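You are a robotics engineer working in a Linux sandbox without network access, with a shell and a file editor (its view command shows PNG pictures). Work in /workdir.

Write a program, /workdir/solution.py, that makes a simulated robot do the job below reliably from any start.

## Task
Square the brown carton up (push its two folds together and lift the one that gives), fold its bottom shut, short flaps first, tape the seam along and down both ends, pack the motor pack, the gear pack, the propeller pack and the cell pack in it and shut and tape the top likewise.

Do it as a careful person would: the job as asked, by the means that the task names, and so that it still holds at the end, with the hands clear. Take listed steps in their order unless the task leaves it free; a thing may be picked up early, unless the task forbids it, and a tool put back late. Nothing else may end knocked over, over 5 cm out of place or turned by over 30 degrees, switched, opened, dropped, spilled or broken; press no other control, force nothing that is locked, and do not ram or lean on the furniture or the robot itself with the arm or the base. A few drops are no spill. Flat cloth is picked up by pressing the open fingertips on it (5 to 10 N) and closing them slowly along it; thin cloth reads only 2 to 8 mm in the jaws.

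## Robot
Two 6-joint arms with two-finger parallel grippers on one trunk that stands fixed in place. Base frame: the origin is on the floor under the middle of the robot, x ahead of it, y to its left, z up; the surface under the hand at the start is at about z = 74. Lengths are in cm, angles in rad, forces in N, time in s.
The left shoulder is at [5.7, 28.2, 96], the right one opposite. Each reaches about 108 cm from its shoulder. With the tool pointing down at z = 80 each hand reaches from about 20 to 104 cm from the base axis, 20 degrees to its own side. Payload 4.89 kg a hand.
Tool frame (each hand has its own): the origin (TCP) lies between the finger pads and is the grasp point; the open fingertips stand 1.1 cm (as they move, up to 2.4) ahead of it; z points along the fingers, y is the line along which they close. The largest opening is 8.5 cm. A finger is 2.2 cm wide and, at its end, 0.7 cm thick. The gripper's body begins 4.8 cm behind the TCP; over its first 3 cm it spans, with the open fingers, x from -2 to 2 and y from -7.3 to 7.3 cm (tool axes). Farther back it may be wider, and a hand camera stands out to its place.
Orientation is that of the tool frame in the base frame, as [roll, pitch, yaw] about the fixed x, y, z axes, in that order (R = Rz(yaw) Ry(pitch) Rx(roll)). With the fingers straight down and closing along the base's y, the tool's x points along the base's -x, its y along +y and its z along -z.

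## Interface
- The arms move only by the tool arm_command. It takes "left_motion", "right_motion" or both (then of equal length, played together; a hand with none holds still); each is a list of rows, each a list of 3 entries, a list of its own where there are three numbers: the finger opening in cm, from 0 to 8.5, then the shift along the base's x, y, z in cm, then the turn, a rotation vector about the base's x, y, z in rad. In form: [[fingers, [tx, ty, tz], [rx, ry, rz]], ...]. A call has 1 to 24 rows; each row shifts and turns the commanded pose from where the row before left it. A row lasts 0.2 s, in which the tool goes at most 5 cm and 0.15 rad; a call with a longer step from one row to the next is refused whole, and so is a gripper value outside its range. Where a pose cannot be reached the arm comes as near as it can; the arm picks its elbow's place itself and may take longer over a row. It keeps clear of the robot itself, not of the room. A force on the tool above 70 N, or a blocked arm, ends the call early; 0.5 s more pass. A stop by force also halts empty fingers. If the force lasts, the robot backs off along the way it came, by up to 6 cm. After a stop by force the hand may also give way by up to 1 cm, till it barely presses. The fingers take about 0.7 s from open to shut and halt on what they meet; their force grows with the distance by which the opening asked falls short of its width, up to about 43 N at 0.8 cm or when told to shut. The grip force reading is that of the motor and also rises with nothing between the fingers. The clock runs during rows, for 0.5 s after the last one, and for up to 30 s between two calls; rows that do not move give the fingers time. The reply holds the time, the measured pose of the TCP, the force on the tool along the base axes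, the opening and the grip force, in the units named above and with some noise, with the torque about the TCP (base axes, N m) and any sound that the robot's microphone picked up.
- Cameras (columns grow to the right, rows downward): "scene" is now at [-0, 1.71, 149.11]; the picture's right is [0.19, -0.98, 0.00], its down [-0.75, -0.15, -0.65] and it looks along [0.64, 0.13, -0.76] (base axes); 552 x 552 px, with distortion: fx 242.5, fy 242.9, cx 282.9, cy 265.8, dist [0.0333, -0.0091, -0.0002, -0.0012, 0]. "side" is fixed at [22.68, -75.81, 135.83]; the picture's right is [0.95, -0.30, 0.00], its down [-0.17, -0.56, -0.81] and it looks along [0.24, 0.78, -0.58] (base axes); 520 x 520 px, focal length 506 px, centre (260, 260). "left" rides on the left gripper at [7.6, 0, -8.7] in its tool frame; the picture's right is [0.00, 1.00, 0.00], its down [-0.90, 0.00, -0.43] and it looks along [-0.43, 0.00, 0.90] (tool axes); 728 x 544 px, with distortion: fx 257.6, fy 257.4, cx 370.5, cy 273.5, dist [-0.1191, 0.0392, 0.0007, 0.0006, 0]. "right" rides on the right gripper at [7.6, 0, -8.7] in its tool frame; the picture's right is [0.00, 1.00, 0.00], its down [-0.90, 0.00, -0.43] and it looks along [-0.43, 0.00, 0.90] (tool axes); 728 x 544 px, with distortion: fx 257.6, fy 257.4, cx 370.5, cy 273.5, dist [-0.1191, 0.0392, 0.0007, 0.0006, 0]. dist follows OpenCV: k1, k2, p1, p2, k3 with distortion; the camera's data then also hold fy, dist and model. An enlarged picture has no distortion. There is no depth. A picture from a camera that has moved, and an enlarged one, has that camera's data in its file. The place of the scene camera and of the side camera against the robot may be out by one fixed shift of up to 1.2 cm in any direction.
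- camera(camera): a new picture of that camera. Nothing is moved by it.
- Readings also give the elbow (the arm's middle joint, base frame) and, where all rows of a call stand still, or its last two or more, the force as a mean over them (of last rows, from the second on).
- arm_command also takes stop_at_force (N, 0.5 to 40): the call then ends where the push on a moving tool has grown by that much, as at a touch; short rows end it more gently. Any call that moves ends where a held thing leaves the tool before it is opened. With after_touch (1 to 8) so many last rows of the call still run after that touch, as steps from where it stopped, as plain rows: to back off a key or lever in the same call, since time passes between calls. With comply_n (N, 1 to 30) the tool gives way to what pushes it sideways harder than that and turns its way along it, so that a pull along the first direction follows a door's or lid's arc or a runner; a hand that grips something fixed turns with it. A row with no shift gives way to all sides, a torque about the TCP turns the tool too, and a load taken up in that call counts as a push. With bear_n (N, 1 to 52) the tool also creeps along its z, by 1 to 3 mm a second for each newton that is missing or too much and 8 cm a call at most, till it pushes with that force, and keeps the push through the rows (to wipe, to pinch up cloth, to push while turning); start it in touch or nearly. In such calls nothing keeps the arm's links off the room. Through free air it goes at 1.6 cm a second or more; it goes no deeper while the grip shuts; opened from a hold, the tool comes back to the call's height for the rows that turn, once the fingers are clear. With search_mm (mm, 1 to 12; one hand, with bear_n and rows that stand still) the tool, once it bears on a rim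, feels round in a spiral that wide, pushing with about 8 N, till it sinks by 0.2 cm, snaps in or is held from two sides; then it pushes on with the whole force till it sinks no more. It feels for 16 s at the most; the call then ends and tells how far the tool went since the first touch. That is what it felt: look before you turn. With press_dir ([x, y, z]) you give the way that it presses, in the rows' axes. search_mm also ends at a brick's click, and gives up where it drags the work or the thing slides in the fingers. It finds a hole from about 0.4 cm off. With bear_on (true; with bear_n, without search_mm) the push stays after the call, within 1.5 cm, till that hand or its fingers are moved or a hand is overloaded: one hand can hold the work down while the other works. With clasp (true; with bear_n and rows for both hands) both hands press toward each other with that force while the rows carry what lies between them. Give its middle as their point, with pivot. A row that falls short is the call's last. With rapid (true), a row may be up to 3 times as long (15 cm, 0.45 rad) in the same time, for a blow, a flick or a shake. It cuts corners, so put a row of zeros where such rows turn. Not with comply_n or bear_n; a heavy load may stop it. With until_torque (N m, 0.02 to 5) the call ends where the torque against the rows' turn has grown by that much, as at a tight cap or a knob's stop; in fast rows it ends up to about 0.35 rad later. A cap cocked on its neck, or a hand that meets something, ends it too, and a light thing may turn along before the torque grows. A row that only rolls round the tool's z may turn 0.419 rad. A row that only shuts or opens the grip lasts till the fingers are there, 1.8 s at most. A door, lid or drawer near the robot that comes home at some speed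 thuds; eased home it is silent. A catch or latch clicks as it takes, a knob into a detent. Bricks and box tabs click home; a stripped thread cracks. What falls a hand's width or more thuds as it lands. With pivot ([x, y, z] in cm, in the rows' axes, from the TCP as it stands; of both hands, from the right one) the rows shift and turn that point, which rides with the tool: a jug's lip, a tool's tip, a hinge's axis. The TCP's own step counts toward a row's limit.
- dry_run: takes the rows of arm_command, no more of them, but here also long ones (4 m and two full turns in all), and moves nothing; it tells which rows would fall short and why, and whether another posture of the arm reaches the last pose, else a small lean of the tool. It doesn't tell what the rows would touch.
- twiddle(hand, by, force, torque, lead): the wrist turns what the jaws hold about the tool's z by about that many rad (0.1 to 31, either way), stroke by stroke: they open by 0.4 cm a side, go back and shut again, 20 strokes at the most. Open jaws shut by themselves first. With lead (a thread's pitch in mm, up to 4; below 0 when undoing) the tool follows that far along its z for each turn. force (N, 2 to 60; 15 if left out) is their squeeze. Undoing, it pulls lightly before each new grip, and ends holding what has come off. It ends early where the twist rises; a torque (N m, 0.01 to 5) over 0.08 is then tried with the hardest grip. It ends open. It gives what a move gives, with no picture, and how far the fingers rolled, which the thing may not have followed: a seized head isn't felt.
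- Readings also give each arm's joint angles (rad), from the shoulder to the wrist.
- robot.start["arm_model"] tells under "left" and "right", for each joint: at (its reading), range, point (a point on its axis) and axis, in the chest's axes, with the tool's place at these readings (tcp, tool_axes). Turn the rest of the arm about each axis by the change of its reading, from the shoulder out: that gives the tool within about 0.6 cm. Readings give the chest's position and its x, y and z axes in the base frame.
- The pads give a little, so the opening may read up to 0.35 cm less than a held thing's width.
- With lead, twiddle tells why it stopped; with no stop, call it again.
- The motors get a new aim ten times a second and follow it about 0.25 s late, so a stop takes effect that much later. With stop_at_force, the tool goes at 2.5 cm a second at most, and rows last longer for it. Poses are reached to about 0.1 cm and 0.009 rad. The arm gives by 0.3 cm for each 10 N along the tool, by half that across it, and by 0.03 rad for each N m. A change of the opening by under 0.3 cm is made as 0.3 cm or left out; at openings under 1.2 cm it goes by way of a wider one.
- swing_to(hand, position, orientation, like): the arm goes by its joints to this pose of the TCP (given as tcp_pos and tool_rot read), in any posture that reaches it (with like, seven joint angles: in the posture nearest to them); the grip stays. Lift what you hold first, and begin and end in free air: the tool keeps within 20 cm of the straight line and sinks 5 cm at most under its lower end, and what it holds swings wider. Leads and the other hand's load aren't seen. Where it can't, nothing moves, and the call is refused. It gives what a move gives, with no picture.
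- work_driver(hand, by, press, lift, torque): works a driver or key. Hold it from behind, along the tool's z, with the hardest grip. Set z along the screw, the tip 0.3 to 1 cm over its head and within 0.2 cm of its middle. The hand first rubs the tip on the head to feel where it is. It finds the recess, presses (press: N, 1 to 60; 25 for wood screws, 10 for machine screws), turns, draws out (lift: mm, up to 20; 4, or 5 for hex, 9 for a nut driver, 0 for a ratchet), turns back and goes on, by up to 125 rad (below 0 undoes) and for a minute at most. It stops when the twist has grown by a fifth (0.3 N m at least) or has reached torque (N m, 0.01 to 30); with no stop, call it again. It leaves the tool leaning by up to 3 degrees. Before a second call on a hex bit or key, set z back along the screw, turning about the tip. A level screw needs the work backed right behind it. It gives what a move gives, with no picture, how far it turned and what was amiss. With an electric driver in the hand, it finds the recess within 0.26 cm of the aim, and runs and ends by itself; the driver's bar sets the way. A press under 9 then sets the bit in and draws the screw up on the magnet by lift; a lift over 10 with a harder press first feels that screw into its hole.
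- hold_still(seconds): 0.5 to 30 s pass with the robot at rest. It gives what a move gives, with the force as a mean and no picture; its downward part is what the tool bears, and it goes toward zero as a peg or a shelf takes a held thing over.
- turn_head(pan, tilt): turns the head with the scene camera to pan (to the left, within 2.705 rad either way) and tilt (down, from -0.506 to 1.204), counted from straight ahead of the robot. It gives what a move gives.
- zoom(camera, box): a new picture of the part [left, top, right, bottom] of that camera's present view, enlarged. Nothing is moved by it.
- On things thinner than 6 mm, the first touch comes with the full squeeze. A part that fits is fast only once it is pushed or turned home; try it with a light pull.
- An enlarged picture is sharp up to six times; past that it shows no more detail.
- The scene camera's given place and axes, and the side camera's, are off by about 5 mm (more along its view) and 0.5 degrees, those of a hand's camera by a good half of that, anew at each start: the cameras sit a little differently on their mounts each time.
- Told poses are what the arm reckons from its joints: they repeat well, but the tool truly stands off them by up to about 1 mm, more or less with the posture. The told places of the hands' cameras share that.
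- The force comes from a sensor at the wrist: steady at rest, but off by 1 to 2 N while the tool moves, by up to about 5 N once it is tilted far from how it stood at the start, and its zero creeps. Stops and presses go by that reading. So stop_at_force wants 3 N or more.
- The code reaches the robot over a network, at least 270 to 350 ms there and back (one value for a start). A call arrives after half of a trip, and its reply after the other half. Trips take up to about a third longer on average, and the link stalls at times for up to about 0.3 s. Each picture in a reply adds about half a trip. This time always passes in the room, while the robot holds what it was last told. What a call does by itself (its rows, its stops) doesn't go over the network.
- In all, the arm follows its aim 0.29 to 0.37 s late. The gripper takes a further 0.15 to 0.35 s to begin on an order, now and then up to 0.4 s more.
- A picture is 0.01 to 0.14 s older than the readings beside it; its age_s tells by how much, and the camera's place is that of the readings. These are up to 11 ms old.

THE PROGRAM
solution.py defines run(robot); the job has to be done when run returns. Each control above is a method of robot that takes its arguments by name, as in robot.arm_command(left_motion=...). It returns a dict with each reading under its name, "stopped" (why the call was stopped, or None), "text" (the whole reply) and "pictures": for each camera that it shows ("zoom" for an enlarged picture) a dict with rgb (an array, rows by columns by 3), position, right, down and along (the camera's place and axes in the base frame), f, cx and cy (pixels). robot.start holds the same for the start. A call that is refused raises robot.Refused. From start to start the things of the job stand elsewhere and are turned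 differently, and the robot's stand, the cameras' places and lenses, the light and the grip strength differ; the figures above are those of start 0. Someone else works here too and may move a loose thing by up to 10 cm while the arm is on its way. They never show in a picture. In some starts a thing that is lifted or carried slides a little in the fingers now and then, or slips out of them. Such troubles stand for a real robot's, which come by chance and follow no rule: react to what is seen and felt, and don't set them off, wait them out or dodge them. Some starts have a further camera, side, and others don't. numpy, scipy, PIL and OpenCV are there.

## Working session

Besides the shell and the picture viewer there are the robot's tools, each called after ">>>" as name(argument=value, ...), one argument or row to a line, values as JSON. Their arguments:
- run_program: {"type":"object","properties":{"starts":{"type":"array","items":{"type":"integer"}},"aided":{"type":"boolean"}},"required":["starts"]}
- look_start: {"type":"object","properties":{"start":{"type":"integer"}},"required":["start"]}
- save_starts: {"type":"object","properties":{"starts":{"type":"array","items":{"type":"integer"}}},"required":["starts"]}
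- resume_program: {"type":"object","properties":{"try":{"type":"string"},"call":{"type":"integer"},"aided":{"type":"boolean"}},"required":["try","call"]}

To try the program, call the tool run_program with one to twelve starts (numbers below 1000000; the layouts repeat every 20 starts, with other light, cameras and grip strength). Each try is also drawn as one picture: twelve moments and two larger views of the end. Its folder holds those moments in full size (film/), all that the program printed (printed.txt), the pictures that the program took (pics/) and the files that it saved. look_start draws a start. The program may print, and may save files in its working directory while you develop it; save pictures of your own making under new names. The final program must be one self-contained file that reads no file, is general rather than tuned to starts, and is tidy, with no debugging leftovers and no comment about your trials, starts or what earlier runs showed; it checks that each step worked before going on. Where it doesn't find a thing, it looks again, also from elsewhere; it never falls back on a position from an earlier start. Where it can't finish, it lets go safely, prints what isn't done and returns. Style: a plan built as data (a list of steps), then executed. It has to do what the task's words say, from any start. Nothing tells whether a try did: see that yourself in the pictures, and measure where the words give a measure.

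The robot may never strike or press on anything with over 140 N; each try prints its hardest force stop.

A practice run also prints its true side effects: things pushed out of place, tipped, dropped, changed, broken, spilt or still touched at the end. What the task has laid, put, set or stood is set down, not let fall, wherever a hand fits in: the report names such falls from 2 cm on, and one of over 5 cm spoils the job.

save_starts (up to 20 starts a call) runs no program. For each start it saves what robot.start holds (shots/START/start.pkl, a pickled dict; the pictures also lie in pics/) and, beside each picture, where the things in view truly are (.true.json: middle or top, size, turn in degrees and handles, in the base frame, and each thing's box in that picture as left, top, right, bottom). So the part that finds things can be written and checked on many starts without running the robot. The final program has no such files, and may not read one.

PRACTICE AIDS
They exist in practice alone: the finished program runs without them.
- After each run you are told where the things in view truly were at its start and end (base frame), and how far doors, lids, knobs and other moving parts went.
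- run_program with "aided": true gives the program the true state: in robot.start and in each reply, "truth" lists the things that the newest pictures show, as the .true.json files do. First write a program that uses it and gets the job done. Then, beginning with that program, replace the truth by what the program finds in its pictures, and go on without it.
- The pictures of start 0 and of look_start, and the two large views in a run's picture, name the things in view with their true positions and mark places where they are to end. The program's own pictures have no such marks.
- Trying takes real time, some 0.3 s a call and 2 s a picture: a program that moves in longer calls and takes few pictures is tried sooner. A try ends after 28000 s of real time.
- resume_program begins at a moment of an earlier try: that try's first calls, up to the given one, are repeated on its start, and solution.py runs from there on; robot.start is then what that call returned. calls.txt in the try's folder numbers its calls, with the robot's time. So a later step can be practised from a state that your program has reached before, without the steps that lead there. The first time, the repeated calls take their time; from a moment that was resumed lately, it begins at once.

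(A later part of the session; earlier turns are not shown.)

```bash
cd /workdir && sed -n 520,989p src/d_job.py
```

```text
        if height == UPRIGHT:    # packing needs reach, and some to spare
            legs.insert(0, {"left": [packing_key(shift(1.5, -2.5) @ pose, -1, OVER_FLAPS)]})
        return np.concatenate([self.standing_room(Carton(pose, 1)) - 2, room_along(legs, HOME, bodies),
                               room_along(taping_outline(top_of(crept, height), grasp), HOME, bodies, holding)])

    def carrying_room(self, start, end, grips):
        bodies = carry_bodies(start, end)
        points = np.vstack([carried(body, start.outline()) for body in bodies])
        return np.append(room_along(carry_legs(bodies, grips).values(), HOME, self.fixtures()),
                         distance_to(self.fixtures(), points).min() - 1)

    def turning_room(self, x, y, yaw, *grips):
        stances = [Carton(place(x, y, yaw), turns, 2) for turns in (1, 2, 3)]
        return np.concatenate([*map(self.standing_room, stances), self.carrying_room(*stances[:2], grips[:4]),
                               self.carrying_room(*stances[1:], grips[4:])])

    def squaring_room(self, pose, lean, *grips):
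        squared = Carton(pose, 0)
        return np.concatenate([room_along(squaring_legs(pose, lean).values(), HOME, self.fixtures()),
                               self.carrying_room(squared, squared.at(self.places["turning"], 1), grips)])

    def room_at_best_places(self):
        """The gun needs no room where it lies if it has to be fetched from there anyway."""
        def gun_room(carton, lean, *standing):
            return self.standing_up_room(self.things[GUN], gun_grasp(lean), carton, HOME, *standing)

        def room_of(x, y, yaw, lean, *standing):
            room = self.working_room(height, x, y, yaw, lean)
            return np.append(room, gun_room(Carton(place(x, y, yaw), 1, 2), lean, *standing)) if in_reach else room

        in_reach = search(lambda *settings: gun_room(self.carton, *settings), USUAL_GUN, GUN_SPREAD, 5, 24)[1] > 0
        rooms = []
        for name, height, yaw in (("bottom", BOTTOM_UP, 52), ("top", UPRIGHT, 57)):
            settings, room = search(room_of, (49, -19, yaw, *USUAL_GUN), (8, 11, 15, *GUN_SPREAD), 10)
            self.places[name] = place(*settings[:3])
            rooms.append(room)
        settings, room = search(self.turning_room, (*settings[:2], 92, *USUAL_GRIPS * 2),
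                                (9, 9, 15, *GRIP_SPREAD * 2), 12, 60)
        self.places["turning"] = place(*settings[:3])
        return min(room, *rooms)

    def choose_places(self):
        """If the tray is in the way, it gets a place farther from the table's edge for the time being."""
        tray, room = self.things["tray"], self.room_at_best_places()
        if room < -1.5:
            self.things["tray"] = self.places["tray"] = shift(*20 * self.things["table"][:3, 0]) @ tray
            room, self.things["tray"] = self.room_at_best_places(), tray
        if room < -1.5:
            raise Failure("there is no room to work on the carton")

    # ---- squaring and turning

    def squeeze(self, free):
        """With what force the hands push the carton's ends together, given what they read when free."""
        return min(END[hand] * (self.arms.force(hand) - free[hand]) @ self.carton.pose[:3, 0] for hand in HANDS)

    def room_to_square(self, pose):
        (lean, *_), room = search(lambda *settings: self.squaring_room(pose, *settings),
                                  (15, *USUAL_GRIPS), (5, *GRIP_SPREAD), 5, 24)
        return lean, room

    def make_room(self):
        """Slides the flat carton to a better place if the hands could not square it up and lift it where it lies."""
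        def room_at(x, y, yaw, *settings):
            flat = self.carton.at(place(x, y, yaw))
            return np.append(self.squaring_room(flat.pose, *settings), self.standing_room(flat))

        def sliding_room(*attitudes):
            return room_along(sliding_legs(self.carton.pose, goal, attitudes).values(), HOME, self.fixtures())

        def legs_for():
            attitudes, _ = search(sliding_room, (125, 25, 215, 25), (25, 10) * 2, 4, 20)
            return sliding_legs(self.carton.pose, goal, attitudes)

        arms = self.arms
        _, room = self.room_to_square(self.carton.pose)
        if room > 1:
            return
        settings, better = search(room_at, (*spot_of(self.places["turning"]), 15, *USUAL_GRIPS),
                                  (4, 5, 10, 5, *GRIP_SPREAD))
        if better < room + 0.5:
            return
        goal = place(*settings[:3])
        legs = self.approach(legs_for, self.see_carton)
        arms.follow(legs["near"])
        unloaded = {hand: arms.force(hand) for hand in HANDS}
        arms.follow(legs["down"], 0.6)
        for hand in HANDS:
            arms.press(hand, 6, unloaded[hand])
        deeper = {hand: arms.keys[hand][0][2, 3] - legs["slide"][hand][0][0][2, 3] for hand in HANDS}
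        arms.follow({hand: [raised(key, deeper[hand]) for key in legs["slide"][hand]] for hand in HANDS}, 1.2)
        self.carton = self.carton.at(goal)
        arms.follow(legs["leave"])

    def square_up(self):
        def legs_for():
            lean, room = self.room_to_square(self.carton.pose)
            if room < -1.5:
                raise Failure("there is no room where it lies")
            return squaring_legs(self.carton.pose, lean)

        arms, legs = self.arms, self.approach(legs_for, self.see_carton)
        arms.follow(legs["above"])
        arms.follow(legs["down"], 2.5)
        free = {hand: arms.force(hand) for hand in HANDS}
        arms.follow(legs["squeeze"], 0.5)
        if self.squeeze(free) < 12:
            raise Failure("the hands found no folds between them")
        arms.follow(legs["lift"], 0.6)
        if self.squeeze(free) > 10:
            arms.follow({hand: legs["lift"][hand][::-1] + legs["down"][hand] for hand in HANDS}, 0.8)
            raise Failure("the fold did not give")
        for name, step in (("raise", 1.3), ("make room", 4), ("overbend", 1.5), ("ease", 1.2)):
            arms.follow(legs[name], step)
        self.carton = Carton(self.carton.pose, 0)

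    def carry(self, where, quarters):
        arms, pose = self.arms, self.places[where]

        def legs_for():
            start, end = self.carton, self.carton.at(pose, quarters)
            grips, _ = search(lambda *grips: self.carrying_room(start, end, grips), USUAL_GRIPS, GRIP_SPREAD, 5, 24)
            return carry_legs(carry_bodies(start, end), grips)

        legs = self.approach(legs_for, self.see_carton)
        arms.follow(legs["beside"])
        free = {hand: arms.force(hand) for hand in HANDS}
        arms.follow(legs["near"], 1.0)
        arms.follow(legs["clasp"], 0.25)
        if self.squeeze(free) < 3:
            raise Failure("the hands found no carton between them")
        arms.follow(legs["carry"], 1.8, 0.1)
        self.carton = self.carton.at(pose, quarters)
        arms.follow(legs["let go"], 0.5)
        arms.follow(legs["leave"], 3)

    def ready_carton(self, where, folds):
        """Sees to it that the carton stands in this place. So many pairs of flaps stay folded from before."""
        self.empty_hands()
        self.stand = self.places[where]
        if self.carton.folds > folds:
            self.carton = self.carton.folded(math.ceil(self.carton.folds) - AJAR)
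        if apart(self.carton.pose, self.stand, 10) > 3:
            self.carry(where, 0)

    # ---- folding

    def fold_short_flaps(self):
        arms = self.arms
        legs = self.approach(lambda: short_flap_legs(self.carton.pose, self.carton.height), self.see_carton_in_place)
        if self.carton.folds % 2 > 1:    # they are under the long ones already
            return
        arms.follow(legs["above"])
        unloaded = arms.force("left")
        arms.follow_gently(legs["down"], 0.5)
        self.carton = self.carton.folded(int(self.carton.folds) + AJAR)
        if arms.follow(legs["fold"], 0.5, stop_at_force=20):
            arms.follow({hand: legs["down"][hand] + legs["above"][hand] for hand in HANDS}, 2)
            self.spread_long_flaps()
            raise Failure("they caught on the long ones")
        self.carton = self.carton.folded(int(self.carton.folds) + 1)
        arms.follow_gently(legs["take over"], 0.5)
        arms.press("left", 7, unloaded, 0.8)
        arms.follow(legs["leave"])
        self.carton = self.carton.at(self.carton.pose @ CREEP[self.carton.height])

    def spread_long_flaps(self):
        """A little farther each time."""
        self.spread += 0.5
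        legs = self.approach(lambda: spreading_legs(self.carton.pose, self.carton.height, self.spread), self.see_carton)
        for leg in legs.values():
            self.arms.follow_gently(leg, 0.5, 10)

    def fold_long_flaps(self):
        arms = self.arms
        legs = self.approach(lambda: long_flap_legs(self.carton.pose, self.carton.height),
                             lambda: self.see_carton(["right"]))
        arms.follow(legs["first above"])
        arms.follow_gently(legs["first"], 0.5, 35)
        arms.follow(legs["make room"])
        arms.follow_gently(legs["first down"], 0.5, 35)
        self.carton, self.unloaded = self.carton.folded(int(self.carton.folds) + AJAR), arms.force("left")
        arms.follow_gently(legs["second"], 0.5, 35)
        arms.follow(legs["leave"])
        arms.press("left", 12, self.unloaded)
        self.carton = self.carton.folded(int(self.carton.folds) + 1)

    # ---- handling the tape gun

    def see_grasp(self):
        """Looks at how the gun sits in the fingers now."""
        grasp, fit = grasp_seen(self.views("right")[0], self.arms.pose("right"), self.grasp)
        if fit < 0.35:
            raise Failure("the gun does not sit in the fingers as it should")
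        self.grasp, self.arms.loads["right"] = grasp, load_of(GUN, grasp)

    def standing_way(self, gun, grasp):
        """The best draw and turn for standing the gun up from this pose, and the room that they leave."""
        return search(lambda *standing: self.standing_up_room(gun, grasp, self.carton, self.arms.keys, *standing),
                      USUAL_GUN[1:], GUN_SPREAD[1:], 4, 20)

    def taping_grasp(self):
        """The grasp by which the gun is best stood up and used, and the room that it has for being stood up."""
        keys, gun, top = self.arms.keys, self.things[GUN], top_of(self.carton.pose, self.carton.height)

        def room_of(lean, *standing):
            grasp = gun_grasp(lean)
            taping = room_along(taping_outline(top, grasp), keys, self.fixtures(GUN), {"right": load_of(GUN, grasp)})
            return np.append(self.standing_up_room(gun, grasp, self.carton, keys, *standing), taping)

        grasp = gun_grasp(search(room_of, USUAL_GUN, GUN_SPREAD, 5, 24)[0][0])
        return grasp, self.standing_way(gun, grasp)[1] if lies_flat(GUN, gun) else -math.inf

    def best_rest(self, grasp, at_home):
        """Where the gun, held by this grasp, is best laid down, and the room for that."""
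        def room_of(x, y, yaw):
            rest = place(x, y, yaw)
            way, outline = gun_laying_keys(rest, grasp), carried(rest, FALLEN_LOOKS[GUN].points[::3])
            room = room_along([{"right": [raised(way[0], 7), *way[::2], backed(way[-1], 5)]}], keys, bodies)
            if at_home:
                return room
            lying = distance_to(bodies, outline).min() - 3, self.table_room(outline) - 1
            standing = self.standing_up_room(rest, gun_grasp(USUAL_GUN[0]), self.carton, keys, *USUAL_GUN[1:])
            return np.concatenate([room, lying, standing])

        keys, bodies, home = self.arms.keys, self.obstacles(GUN), self.homes.get(GUN, self.things[GUN])
        spot, room = search(room_of, spot_of(home), [0.1] * 3 if at_home else (22, 12, 35), 6, 24)
        return place(*spot), room

    def move_gun(self, at_home):
        """Takes it however it lies, and lays it right side up where it belongs, or else where it can be stood up."""
        self.clear_way_for(GUN)
        grasps = [grasp for grasp in grasps_of(GUN, self.things[GUN]) if self.best_rest(grasp, at_home)[1] > 0]
        if not grasps or self.best_grasp(GUN, grasps)[1] < TIGHT and not self.slide_free(GUN, grasps):
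            raise Failure("the hand cannot get at the gun's handle")
        self.take(GUN, lambda: self.best_grasp(GUN, grasps))
        rest, _ = self.best_rest(self.grasp, at_home)
        way = gun_laying_keys(rest, self.grasp)
        self.arms.follow({"right": [raised(self.arms.keys["right"], 9)]}, 2)
        self.travel({"right": raised(way[0], 7)}, 3, 0.1)
        self.arms.follow({"right": [raised(way[0], 3), *way[1:-1]]}, 1.2, 0.06)
        self.set_down(way[-1])
        self.things[GUN] = rest
        self.see_thing(GUN)

    def ready_gun(self):
        """Sees to it that the gun lies flat where the right hand can stand it up."""
        for _ in range(5):
            try:
                self.empty_hands()
                if GUN in self.unsure:
                    self.search_for(GUN)
                if self.taping_grasp()[1] > TIGHT:
                    return
                self.move_gun(at_home=False)
            except Slip as slip:
                print(f"Could not lay the tape gun down: {slip}.")
                self.withdraw(["right"])
        raise Failure("the tape gun does not come to lie as it should")

    def take_gun(self):
        arms = self.arms
        self.take(GUN, self.taping_grasp)
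        self.see_grasp()
        self.picked_at = None
        standing, _ = self.standing_way(self.things[GUN], self.grasp)
        gun = arms.pose("right") @ np.linalg.inv(self.grasp)
        arms.follow({"right": standing_keys(gun, self.grasp, *standing)}, 2, 0.1)
        arms.follow({"right": [raised(arms.keys["right"], 3)]})

    def lay_gun_down(self):
        """Where it belongs if it can be laid there from hanging, else where it was taken from or just beside that."""
        def room_of(x, y, *standing):
            return self.standing_up_room(shift(x, y) @ rest, self.grasp, self.carton, self.arms.keys, *standing)

        for rest in (self.homes[GUN], self.things[GUN]):
            standing, room = self.standing_way(rest, self.grasp)
            if room > TIGHT:
                break
        else:
            (x, y, *standing), _ = search(room_of, (0, 0, *USUAL_GUN[1:]), (1.5, 1.5, *GUN_SPREAD[1:]))
            rest = shift(x, y) @ rest
        self.travel({"right": raised(standing_keys(rest, self.grasp, *standing)[-1], 3)}, 3, 0.1)
        try:
            self.see_grasp()
            doubt = 0
        except Failure:
            doubt = 9    # the gun is levelled this much higher, and the table then rights it in the fingers
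        way = standing_keys(rest, self.grasp, *standing)
        if self.arms.follow({"right": [raised(key, doubt) for key in way[::-1]] + way[:1]}, 2, 0.1, stop_at_force=20):
            self.arms.release("right", OPEN)
            raise Slip("the tape gun came to bear too early")
        self.set_down((rest @ self.grasp, 0.0))
        self.things[GUN] = rest

    def put_gun_back(self):
        """Fetches it if it then lies out of its place."""
        self.empty_hands()
        self.see_thing(GUN)
        for _ in range(3):
            if apart(self.homes[GUN] @ shift(9), self.things[GUN] @ shift(9), 8) < 3.5:
                return
            self.move_gun(at_home=lies_flat(GUN, self.things[GUN]))
        raise Failure("the tape gun does not stay in its place")

    # ---- taping

    def see_seam(self):
        self.see_carton(["right"], np.linalg.norm(difference(self.carton.pose, self.arms.pose("right"))[0][:2]) > 15)

    def hold_flaps(self, hold):
        arms = self.arms
        if self.unloaded is None:
            self.travel({"left": raised(hold, 4)})
        arms.follow({"left": [raised(arms.keys["left"], 2.5), raised(hold, 2.5), raised(hold, 0.5)]}, 2.5)
        self.unloaded = arms.force("left")
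        arms.follow({"left": [raised(hold, -0.2)]}, 0.4)
        arms.press("left", 8, self.unloaded)

    def tape(self):
        arms, top = self.arms, top_of(self.carton.pose, self.carton.height)
        if self.unloaded is None:
            self.hold_flaps(seam_hold_key(top))
        self.travel({"right": taping_key(top, self.grasp, 14, 4, 87)}, 3, 0.1)
        self.see_grasp()
        roller = Roller(arms, top, self.grasp)
        roller.move((14, 3, 90), (WALL + 1.2, -TAPE_LEG, 95), step=2.5)
        arms.press("left", 12, self.unloaded)
        roller.tape_wall(1, -TAPE_LEG, -0.6, 95)
        roller.climb()
        arms.press("left", 8, self.unloaded)
        roller.tape_top((9.2, 89), (7.6, 87), (6, 86))
        self.hold_flaps(lane_hold_key(top))
        roller.tape_top((4, 79), (2, 73), (-1, 70), (-4, 67), (-7, 57), (-9.8, 47))
        height = roller.at[1]
        arms.press("left", 13, self.unloaded)
        roller.move((-11.3, height + 0.2, 45), (-12.4, height - 0.1, 40),
                    (-WALL - 1.4, 0.2, 36), (-WALL - 1.4, -1.2, 35))
        roller.tape_wall(-1, -1.2, -TAPE_LEG, 35)
        roller.cut()
        arms.follow({"left": [raised(arms.keys["left"], 2), raised(backed(arms.keys["left"], 8), 6)]})
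        self.unloaded = None
        if roller.parted:
            raise Failure("the strip has parted on the seam")

    def check_tape(self):
        """Each hand looks at its half of the seam and at its end wall. Tape differs from card in hue, or it gleams."""
        top = top_of(self.carton.pose, self.carton.height)
        for hand in HANDS:
            end = END[hand]
            point, bearing = carried(top, vec(16 * end, 0, -1)), yaw_of(top) + 90 - 90 * end
            views = self.go_and_view([hand], point, 24, [bearing], 12, (12, 10))
            if not views:
                raise Failure(f"the {hand} hand has no room to look at it")
            top = top_of(self.carton.find(views, 3, 8, 0.8, 0.15)[0], self.carton.height)
            for part, least_gleam, points in (("seam", 0, [(end * x, 0, 0) for x in np.linspace(1, 8.5, 7)]),
                                              ("end", 0.1, [(end * 10.7, 0, -z) for z in np.linspace(2, 4.5, 6)])):
                left, *lane, right = (views[0].shades(carried(top, np.array(points) + Y * y))
                                      for y in (-5, -1.6, -0.8, 0, 0.8, 1.6, 5))
                redder, brighter = (np.array(lane) - (left + right) / 2).transpose(1, 0, 2)
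                if np.any((abs(redder) + np.maximum(0, brighter - least_gleam) > 0.06).sum(0) < 2):
                    raise Failure(f"the tape is missing on the {hand} {part}")

    # ---- packing

    def pack_grasp(self, name):
        """The best grasp, and its room. A narrow one with little turning on the way to the carton is preferred."""
        def trouble(grasp):
            _, turn = difference(self.things[name] @ grasp, self.carton.pose @ leaning(90 + 90 * PACK_ENDS[name], 0))
            return np.linalg.norm(turn) / 3 + spans(name, grasp)[1] / 2

        grasps = grasps_of(name, self.things[name])
        if self.is_packed(name):    # between the walls, the hand may have to lean
            grasps = [grasp @ about(2 * Z, spin("x", aside) @ spin("y", ahead))
                      for grasp in grasps for aside in (-14, -7, 0, 7, 14) for ahead in (-10, 0, 10)]
        return self.best_grasp(name, grasps, trouble)

    def is_packed(self, name):
        x, y, z = carried(np.linalg.inv(self.carton.pose) @ self.things[name], LOOKS[name].points).T
        return abs(x).max() < HALF_LENGTH + 0.7 and abs(y).max() < HALF_WIDTH + 0.7 and z.max() < 2 * BOARD + STACK

    def tip_over(self, name):
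        """Leans a pack that stands on edge till it comes to lie flat."""
        arms = self.arms
        self.take(name, lambda: self.pack_grasp(name))
        (pose, opening), (_, across, height) = arms.keys["left"], spans(name, self.grasp)
        foot = finger_reach(across) + height - 3
        ways = [(pose @ about((0, side * across / 2, foot), spin("x", 42 * side)), opening) for side in (1, -1)]
        key = max(ways, key=lambda key: merit(room_along([{"left": [key]}], arms.keys, self.surroundings(name))))
        arms.follow({"left": [raised(arms.keys["left"], 2), raised(key, 2)]}, 1.5)
        self.set_down(key)
        self.search_for(name)

    def ready_pack(self, name):
        """Looks at this pack and those that follow it, and sees to it that this one lies flat and free."""
        self.empty_hands()
        tray = self.things["tray"]
        views = self.go_and_view(["left"], tray[:3, 3], 36, [180], 0)
        for other in set(list(PACKS)[list(PACKS).index(name):]) - self.unsure:
            pose, fit = LOOKS[other].find(views, tray @ shift(z=0.4 + SIZES[other][2] / 2), 20, 90, 1)
            self.things[other] = pose if fit > FAINTLY_LIKE else self.things.get(other, tray)
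            if fit <= FAINTLY_LIKE:
                self.unsure.add(other)
        if name in self.unsure:
            self.search_for(name)
        for _ in range(3):
            grasp, room = self.pack_grasp(name)
            if room > TIGHT and spans(name, grasp)[2] > 4:
                self.tip_over(name)
            elif room > TIGHT or self.is_packed(name) or not self.slide_free(name, grasps_of(name, self.things[name])):
                return

    def pack(self, name):
        """One that has fallen into the carton is laid properly too, if the fingers can get at it."""
        def key_at(height):
            return packing_key(self.carton.pose, PACK_ENDS[name], height, spans(name, self.grasp)[1])

        if self.is_packed(name):
            self.fallen_in.append(name)
            if self.pack_grasp(name)[1] < TIGHT or self.fallen_in.count(name) > 2:
                return
        self.take(name, lambda: self.pack_grasp(name))
        self.arms.follow({"left": [self.above(self.arms.keys["left"], 7)]})
        self.approach(lambda: {"above": {"left": [key_at(OVER_FLAPS)]}}, lambda: self.see_carton_in_place(["right"]))
        if room_along([{"left": [key_at(STACK), key_at(0)]}], self.arms.keys, [])[-1] < 1.5:
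            self.clear_way_for(name)
        self.arms.follow_gently({"left": [key_at(STACK)]}, 0.5, 8)
        self.set_down(key_at(0), STACK - SIZES[name][2])
        self.see_thing(name)
        if not self.is_packed(name):
            raise Failure(f"the {name} does not lie in the carton")

    # ---- after a failure, and at the end

    def withdraw(self, hands):
        """Opens the hands that hold nothing, and takes them up and away from the work."""
        def way_out(hand):
            key = arms.keys[hand]
            ways = [[raised(backed(key, back / 3), 1.5), self.above(backed(key, back), up)]
                    for back, up in ((4, 9), (0, 9), (0, 1.5))]
            return max(ways, key=lambda way: min(0, room_along([{hand: way[1:]}], arms.keys, self.obstacles()).min()))

        arms = self.arms
        arms.resume_from_reading(HANDS)
        lost = self.held and not arms.holds(hand_for(self.held))
        if lost:
            self.things[self.held], self.held = arms.pose(hand_for(self.held)), None
        for hand in hands:
            if hand == "left":
                self.unloaded = None
            if not arms.holds(hand):
                arms.grip(hand, min(OPEN, arms.width(hand) + 1.5))
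        arms.follow({hand: way_out(hand) for hand in hands}, 2)
        if lost and self.unloaded is None:    # in its fall it may have pushed the carton
            with suppress(Failure):
                self.see_carton(in_doubt=True)

    def let_go(self):
        """What cannot be taken back to its place is lowered where it is, as far as it goes."""
        arms = self.arms
        with suppress(Failure):
            self.empty_hands()
        for hand in filter(arms.holds, HANDS):
            with suppress(Failure):
                arms.follow({hand: [raised(arms.keys[hand], TABLE - arms.pose(hand)[2, 3])]}, 0.45, stop_at_force=8)
            arms.release(hand, min(OPEN, arms.width(hand) + 1))
        self.withdraw(HANDS)

    def go_home(self):
        self.travel(HOME)
```

```bash
cd /workdir && ls runs | tail -30; cat runs/099_start423/printed.txt; cat dev/build.py; ls runs/070_start23 | head -50
```

```text
092_start367
093_start400
093_start401
093_start402
093_start403
093_start404
093_start405
093_start406
093_start407
093_start408
093_start409
093_start410
093_start411
094_start400
095_start400
096_start400
097_start400
098_start400
099_start412
099_start413
099_start414
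099_start415
099_start416
099_start417
099_start418
099_start419
099_start420
099_start421
099_start422
099_start423
Could not tape the bottom: what the right hand held has slipped out.
Could not tape the bottom: what the right hand held has slipped out.
Could not have the tape gun at hand while holding the bottom: no free way for the arms.
Could not have the tape gun at hand for the bottom: the right hand fell short of its way.
Could not have the tape gun at hand for the bottom: the right hand fell short of its way.
Could not have the tape gun at hand for the bottom: no free way for the arms.
Could not have the tape gun at hand for the bottom: no free way for the arms.
Could not fold the bottom's short flaps: the carton has left its place.
Could not tape the bottom: the roller found nothing firm to bear on.
Could not see where the bottom's seam lies: the carton is not to be seen as it should be.
Could not fold the bottom's short flaps: the carton has left its place.
Could not pack the motor pack: what the left hand held has slipped out.
Could not pack the motor pack: the fingers met something on their way to the motor pack.
Could not pack the gear pack: what the left hand held has slipped out.
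Done.
"""build.py final | dev [run=DIR] [first=N] [last=N] [v=N] [snaps=1,2] [extra=file]"""
import sys,glob
src=''.join(open(f).read() for f in sorted(glob.glob('/workdir/src/*.py')))
if sys.argv[1]=='dev':
    o=dict(a.split('=') for a in sys.argv[2:]); first=int(o.get('first',0)); call,state=0,''
    if first:
        f=glob.glob(f"/workdir/runs/{o['run']}*/**/state{o.get('state',first)}.txt",recursive=True)[0]; call,state=open(f).read().split(); print('resume',f.split('/')[3],call)
    call=o.get('call',call)
    import pickle
    table=pickle.load(open(f"/workdir/dev/lay{int(f.split('/')[3].split('start')[1])%20}.pkl",'rb'))['table'] if first else None
    sn=o.get('snaps','')
    src+=open('/workdir/dev/tail.py').read()+f"\nTABLE_SPOT={table and tuple(map(float,table))}\nLOST={o.get('lost','').replace('_',' ')!r}\nQUIET={o.get('quiet',1)}\nCHEAT={o.get('cheat',0)}\nFIRST,LAST,CALL,VERBOSE,SNAPS,STATE={first},{o.get('last',99)},{call},{o.get('v',1)},{'range(2,99)' if sn=='all' else '['+sn+']'},{state!r}\n"
    if 'extra' in o: src+=open('/workdir/dev/'+o['extra']).read()
open('/workdir/solution.py','w').write(src); compile(src,'solution.py','exec')
calls.txt
film
film.png
pics
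printed.txt
see009.pkl
see024.pkl
see034.pkl
see045.pkl
see055.pkl
see067.pkl
see070.pkl
see135.pkl
see137.pkl
see142.pkl
see144.pkl
see155.pkl
see158.pkl
see164.pkl
see166.pkl
see169.pkl
see236.pkl
see239.pkl
see241.pkl
see244.pkl
see254.pkl
see265.pkl
see275.pkl
see288.pkl
see303.pkl
see309.pkl
see319.pkl
see325.pkl
see327.pkl
see335.pkl
see341.pkl
see348.pkl
see357.pkl
see363.pkl
see368.pkl
see384.pkl
see389.pkl
see401.pkl
see406.pkl
see410.pkl
see420.pkl
see426.pkl
see433.pkl
see441.pkl
see447.pkl
```

```bash
cd /workdir && cat dev/tail.py; sed -n 155,260p runs/099_start423/calls.txt | cut -c1-150
```

```text
# ================= development tail
import re, os, pickle, base64, time, traceback, inspect
np.set_printoptions(precision=2, suppress=True, linewidth=200)
class Proxy:
    def __init__(s, robot, n):
        s.r_last, s.reply = [], None; s.r, s.n, s.start, s.Refused, s.T, s.clock = robot, n, robot.start, robot.Refused, {}, robot.start.get('clock', 0)
    def __getattr__(s, name):
        f = getattr(s.r, name)
        def call(**kw):
            r = f(**kw); s.n += 1; s.clock = r.get('clock', s.clock)
            for t in r.get('truth') or []: s.T[t['name'].replace('brown carton ', '')] = dict(t, n=s.n)
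            if name == 'arm_command' and VERBOSE:
                fr = [x for x in inspect.stack()[1:6] if x.function not in ('follow', 'grip', 'follow_gently', 'slipping')][0]
                o = f'  {s.n} {s.clock:.0f}s {fr.function}:{fr.frame.f_locals.get("name", fr.lineno)} r{max(len(v) for k, v in kw.items() if k.endswith("motion"))}'
                for h in HANDS:
                    f3 = np.array(r[h + "_wrist_force"]) @ (JOB.carton.pose[:3, :3] if JOB.carton else np.eye(3))
                    o += f' {h[0].upper() if h + "_motion" in kw else h[0]}[{f3[0]:.1f} {f3[1]:.1f} {f3[2]:.1f}]' + (f'w{r[h + "_gripper_width"]:.2f}' if h + '_motion' in kw else '')
                if fr.function == 'move': o += ' ' + str(np.array(fr.frame.f_locals['stations'][-1], float))
                if r['stopped']: o += ' STOP ' + r['stopped'][11:60]
                o += ''.join(' ' + l for l in r['text'].splitlines() if l.startswith('heard'))
                if VERBOSE > 1 or r['stopped'] or ('heard' in o and not o.endswith('heard: rip')): print(o)
                s.last = (getattr(s, 'r_last', [])[-2:] + [o]); s.r_last = s.last; s.reply = r
            return r
        return call
JOB = None; STEP = [0]
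def fresh(): return {k: t for k, t in JOB.robot.T.items() if t['n'] > JOB.robot.n - 4}
def true_error(pose):
    T = fresh(); inv = np.linalg.inv(pose); o = ''
    for k, nm in (('brown carton', 'F'), ('back wall', 'B'), ('left wall', 'L'), ('right wall', 'R')):
        if k in T: o += f" {nm}{carried(inv, np.array(T[k]['centre'], float))}"
    if 'brown carton' in T: o += f" dyaw {(T['brown carton']['yaw'] - yaw_of(pose) + 90) % 180 - 90:.1f}"
    return o + ' ' + ' '.join(sorted(''.join(w[0] for w in k.split()) + f"={t['now']:.0f}" for k, t in T.items() if 'now' in t and abs(t['now']) > 3))
def true_pose(c):
    T = fresh(); f = T.get('brown carton')
    if not f: return None
    y0 = yaw_of(c.pose); yaw = y0 + (f['yaw'] - y0 + 90) % 180 - 90
    if c.turns is None: return place(*f['centre'][:2], yaw) @ shift(-7.5)
    for a, b in (('left wall', 'right wall'), ('brown carton', 'back wall')):
        if a in T and b in T: return place(*(np.array(T[a]['centre'][:2]) + T[b]['centre'][:2]) / 2, yaw)
    return place(*f['centre'][:2], yaw) @ shift(-1.3 * (c.turns == 0), {1: -7.5, 3: 7.5}.get(c.turns, 0))
_init = View.__init__
def init(self, picture, balls=(), hulls=()):
    _init(self, picture, balls, hulls); self.raw = (dict(picture, rgb=cv2.imencode('.png', np.ascontiguousarray(picture['rgb']))[1]), balls, hulls)
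View.__init__ = init
def dump(views, who, tp, a, k):
    c = JOB.carton
    pickle.dump(dict(views=[(dict(v.raw[0], position=v.position), *v.raw[1:]) for v in views], who=who, true=tp, T=fresh(), carton=c and (c.pose, c.turns, c.folds), args=a, kw=k, step=STEP[0], keys=JOB.arms.keys), open(f'see{JOB.robot.n:03d}.pkl', 'wb'))
def brief(v): return '[' + ' '.join(f'{x:.1f}' for x in v) + ']'
_cfind = Carton.find
def cfind(self, views, *a):
    pose, fit = _cfind(self, views, *a); tp = true_pose(self)
    print(f'  {JOB.robot.n} carton {self.turns},{self.folds} moved {brief(spot_of(np.linalg.inv(self.pose) @ pose))} fit {fit:.2f}' + ('' if tp is None else f' err {brief(spot_of(np.linalg.inv(tp) @ pose))} ' + true_error(pose).split('dyaw')[-1].split(' ', 2)[-1]))
    dump(views, 'carton', tp, a, {})
    return (tp, 1.0) if CHEAT and tp is not None else (pose, fit)
Carton.find = cfind
def thing_error(name, pose):
    t = fresh().get('blue tape gun' if name == GUN else name)
    if not t: return ''
    c = carried(pose, vec(9.45, 1.7, 2.9) * (name == GUN)); m = 360 if name == GUN else 180
    return f" err {brief(c - t['centre'])} {(yaw_of(pose) - t['yaw'] + m / 2) % m - m / 2:.0f} tilt {np.degrees(np.arccos(min(1, pose[2, 2]))):.0f}/{t.get('tilt', 0)}"
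_find = Look.find
def find(self, views, *a, **k):
    pose, fit = _find(self, views, *a, **k); fr = inspect.stack()[1]; who = fr.function
    if who == '<genexpr>': return pose, fit
    name = next((k for L in (LOOKS, FALLEN_LOOKS) for k, l in L.items() if l is self), "") or fr.frame.f_locals.get("name", "")
    o = f'  {JOB.robot.n} {who} {name} {brief(spot_of(pose))} fit {fit:.2f}' + thing_error(name, pose)
    if who == 'calibrate': o = f'  calibrate {(np.linalg.inv(a[0]) @ pose)[:3, 3]} {fit:.2f}'
    elif who not in ('survey', 'search_for', 'ready_pack'): dump(views, who + ' ' + name, None, a, k)
    if who not in ('survey', 'ready_pack') or VERBOSE > 1 or fit < 0.25: print(o)
    return pose, fit
Look.find = find
_ff = Look.find_fallen
def find_fallen(self, views, *a):
    pose, fit = _ff(self, views, *a); name = next(k for k, l in FALLEN_LOOKS.items() if l is self)
    print(f'  {JOB.robot.n} fallen {name} views {len(views)} reach {a[1]} {brief(pose[:3, 3])} up {brief(pose[2, :3])} fit {fit:.2f}' + thing_error(name, pose)); dump(views, 'fallen ' + name, None, a, {})
    return pose, fit
Look.find_fallen = find_fallen
_gs = grasp_seen
def grasp_seen(view, tool, grasp):
    G, fit = _gs(view, tool, grasp); g = grasp @ np.linalg.inv(G); t = fresh().get('blue tape gun')
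    e = brief(carried(np.linalg.inv(tool @ np.linalg.inv(G)), np.array(t['centre'], float)) - (9.45, 1.7, 2.9)) if t else ''
    print(f'  {JOB.robot.n} grasp slide {carried(g, grasp[:3, 3])[0] - grasp[0, 3]:.1f} turn {np.degrees(np.arctan2(-g[2, 0], g[0, 0])):.1f} fit {fit:.2f} err {e}')
    return G, fit
_search = search
def search(room_of, *a, **k):
    s, m = _search(room_of, *a, **k)
    if m < 0.3 and inspect.stack()[1].function not in ('best_rest',) or inspect.stack()[1].function in ('room_at_best_places', 'drag'): print(f'  search {inspect.stack()[1].function} {s.round(0)} room {m:.1f} at {room_of(*s).argmin()}')
    return s, m
def snap(job, size=50, at=None):
    c = job.robot.camera(camera='scene')['pictures']['scene'] if not hasattr(job, 'cam') else job.cam
    job.cam = {k: c[k] for k in ('position', 'right', 'down', 'along', 'f', 'cx', 'cy')}
    d = (job.carton.pose[:3, 3] + Z * 12 if at is None else at) - np.array(c['position']); zc = d @ c['along']
    u, v, k = c['cx'] + c['f'] * (d @ c['right']) / zc, c['cy'] + c['f'] * (d @ c['down']) / zc, c['f'] * size / 2 / zc
    job.robot.zoom(camera='scene', box=[int(max(0, u - k)), int(max(0, v - k)), int(min(551, u + k)), int(min(551, v + k))])
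    print(f'  {job.robot.n} snap' + true_error(job.carton.pose))
_run, _Job = run, Job
class Stop(BaseException): pass
def wrap(number, step):
    action = step.action
    def act(job, *a):
        if number < FIRST and not STEP[0]: return
        if number >= LAST: raise Stop
        STEP[0] = number; print(f'#{number} {step.what} @{job.robot.n} {job.robot.clock:.0f}s')
        st = {k: v for k, v in job.__dict__.items() if k not in ('robot', 'arms', 'carton', 'cam')}
        if job.carton:
            st.update(keys=job.arms.keys, loads=job.arms.loads, carton=(job.carton.pose, job.carton.turns, job.carton.folds))
            open(f'state{number}' + ('_%d' % job.robot.n if os.path.exists(f'state{number}.txt') else '') + '.txt', 'w').write(f'{job.robot.n} ' + base64.b64encode(pickle.dumps(st)).decode())
        try: action(job, *a)
        except Failure as e:
            if not isinstance(e, Slip) and job.robot.reply:
                print('  LAST' + '\n  LAST'.join(job.robot.r_last)); print('  LAST ' + ' '.join(f'{x.name}:{x.lineno}' for x in traceback.extract_tb(e.__traceback__)[1:]))
                if 'short of' in str(e): print('  LAST ' + ' | '.join(l[:150] for l in job.robot.reply['text'].splitlines() if not re.match(r'(left|right)_(?!joint)|chest|head|clock', l)))
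            if job.carton and VERBOSE: snap(job)
            raise
        if number in SNAPS: snap(job)
    step.action = act
def run(robot):
    global JOB, Job
    JOB = job = _Job(Proxy(robot, CALL)); Job = lambda robot: job
    if STATE:
        st = pickle.loads(base64.b64decode(STATE)); job.arms.keys, job.arms.loads = st.pop('keys'), st.pop('loads')
        c = st.pop('carton'); job.carton = Carton(c[0], c[1], c[2] or 0); job.__dict__.update(st)
        if LOST:
            job.arms.keys = Arms(robot).keys; job.arms.loads = {h: NO_LOAD for h in HANDS}; job.held = None
            job.things[LOST] = job.arms.pose(hand_for(LOST)); job.unsure.add(LOST); job.homes.setdefault(LOST, job.things[LOST])
            if job.unloaded is None: job.see_carton(in_doubt=True)
        job.things.setdefault('table', place(*TABLE_SPOT))
        for d in (job.things, job.places):
            if 'gun' in d: d[GUN] = d.pop('gun')
    for number, step in enumerate(PLAN): wrap(number, step)
    try: _run(job.robot)
    except Stop: pass
    except Exception: print(traceback.format_exc()[-900:])
    print(f'END @{job.robot.n} {job.robot.clock:.0f}s')
    if QUIET: print(' ' * 1500)
155 515.5 s arm_command
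156 517.5 s arm_command
157 517.9 s camera
158 523.1 s arm_command
159 524.4 s arm_command
160 527.8 s arm_command
161 529.4 s arm_command
162 531.9 s arm_command
163 536.5 s arm_command
164 536.8 s camera
165 547.5 s arm_command
166 548.9 s arm_command
167 549.3 s camera
168 555.7 s arm_command
169 561.6 s arm_command
170 563.7 s arm_command
171 564.1 s camera
172 582.3 s arm_command
173 583.6 s arm_command
174 586.1 s arm_command
175 591.7 s arm_command
176 603.5 s arm_command
177 608.5 s arm_command
178 608.9 s camera
179 611.1 s arm_command
180 614.1 s arm_command
181 616.6 s arm_command
182 617.8 s arm_command
183 619.5 s arm_command
184 623.3 s arm_command
185 625.8 s arm_command
186 631.9 s arm_command
187 632.3 s camera
188 643.1 s arm_command
189 644.5 s arm_command
190 644.9 s camera
191 651.4 s arm_command
192 657.2 s arm_command
193 658.9 s arm_command
194 659.2 s camera
195 668.8 s arm_command
196 681.8 s arm_command
197 687.7 s arm_command
198 693.7 s arm_command
199 696.9 s arm_command
200 697.3 s camera
201 699.3 s arm_command
202 702.6 s arm_command
203 704.9 s arm_command
204 706.1 s arm_command
205 707.8 s arm_command
206 710.4 s arm_command
207 712.9 s arm_command
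208 719.2 s arm_command
209 721.9 s arm_command
210 722.2 s camera
211 732.8 s arm_command
212 734.0 s arm_command
213 734.4 s camera
214 740.9 s arm_command
215 746.8 s arm_command
216 748.6 s arm_command
217 749.1 s camera
218 758.3 s arm_command
219 769.1 s arm_command
220 769.4 s camera
221 771.6 s arm_command
222 777.5 s arm_command
223 782.8 s arm_command
224 785.9 s arm_command
225 788.2 s arm_command
226 791.0 s arm_command
227 794.0 s arm_command
228 797.1 s arm_command
229 799.4 s arm_command
230 805.2 s arm_command
231 810.8 s arm_command
232 812.8 s arm_command
233 815.9 s arm_command
234 819.0 s arm_command
235 829.5 s arm_command
236 829.9 s camera
237 832.1 s arm_command
238 835.1 s arm_command
239 838.2 s arm_command
240 840.3 s arm_command
241 843.2 s arm_command
242 845.7 s arm_command
243 848.4 s arm_command
244 850.5 s arm_command
245 853.2 s arm_command
246 855.1 s arm_command
247 856.9 s arm_command
248 859.9 s arm_command
249 865.8 s arm_command
250 866.2 s camera
251 868.5 s arm_command
252 873.7 s arm_command
253 874.1 s camera
254 884.5 s arm_command
255 890.4 s arm_command
256 893.0 s arm_command
257 893.4 s camera
258 899.8 s arm_command
259 905.6 s arm_command
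260 906.9 s arm_command
```

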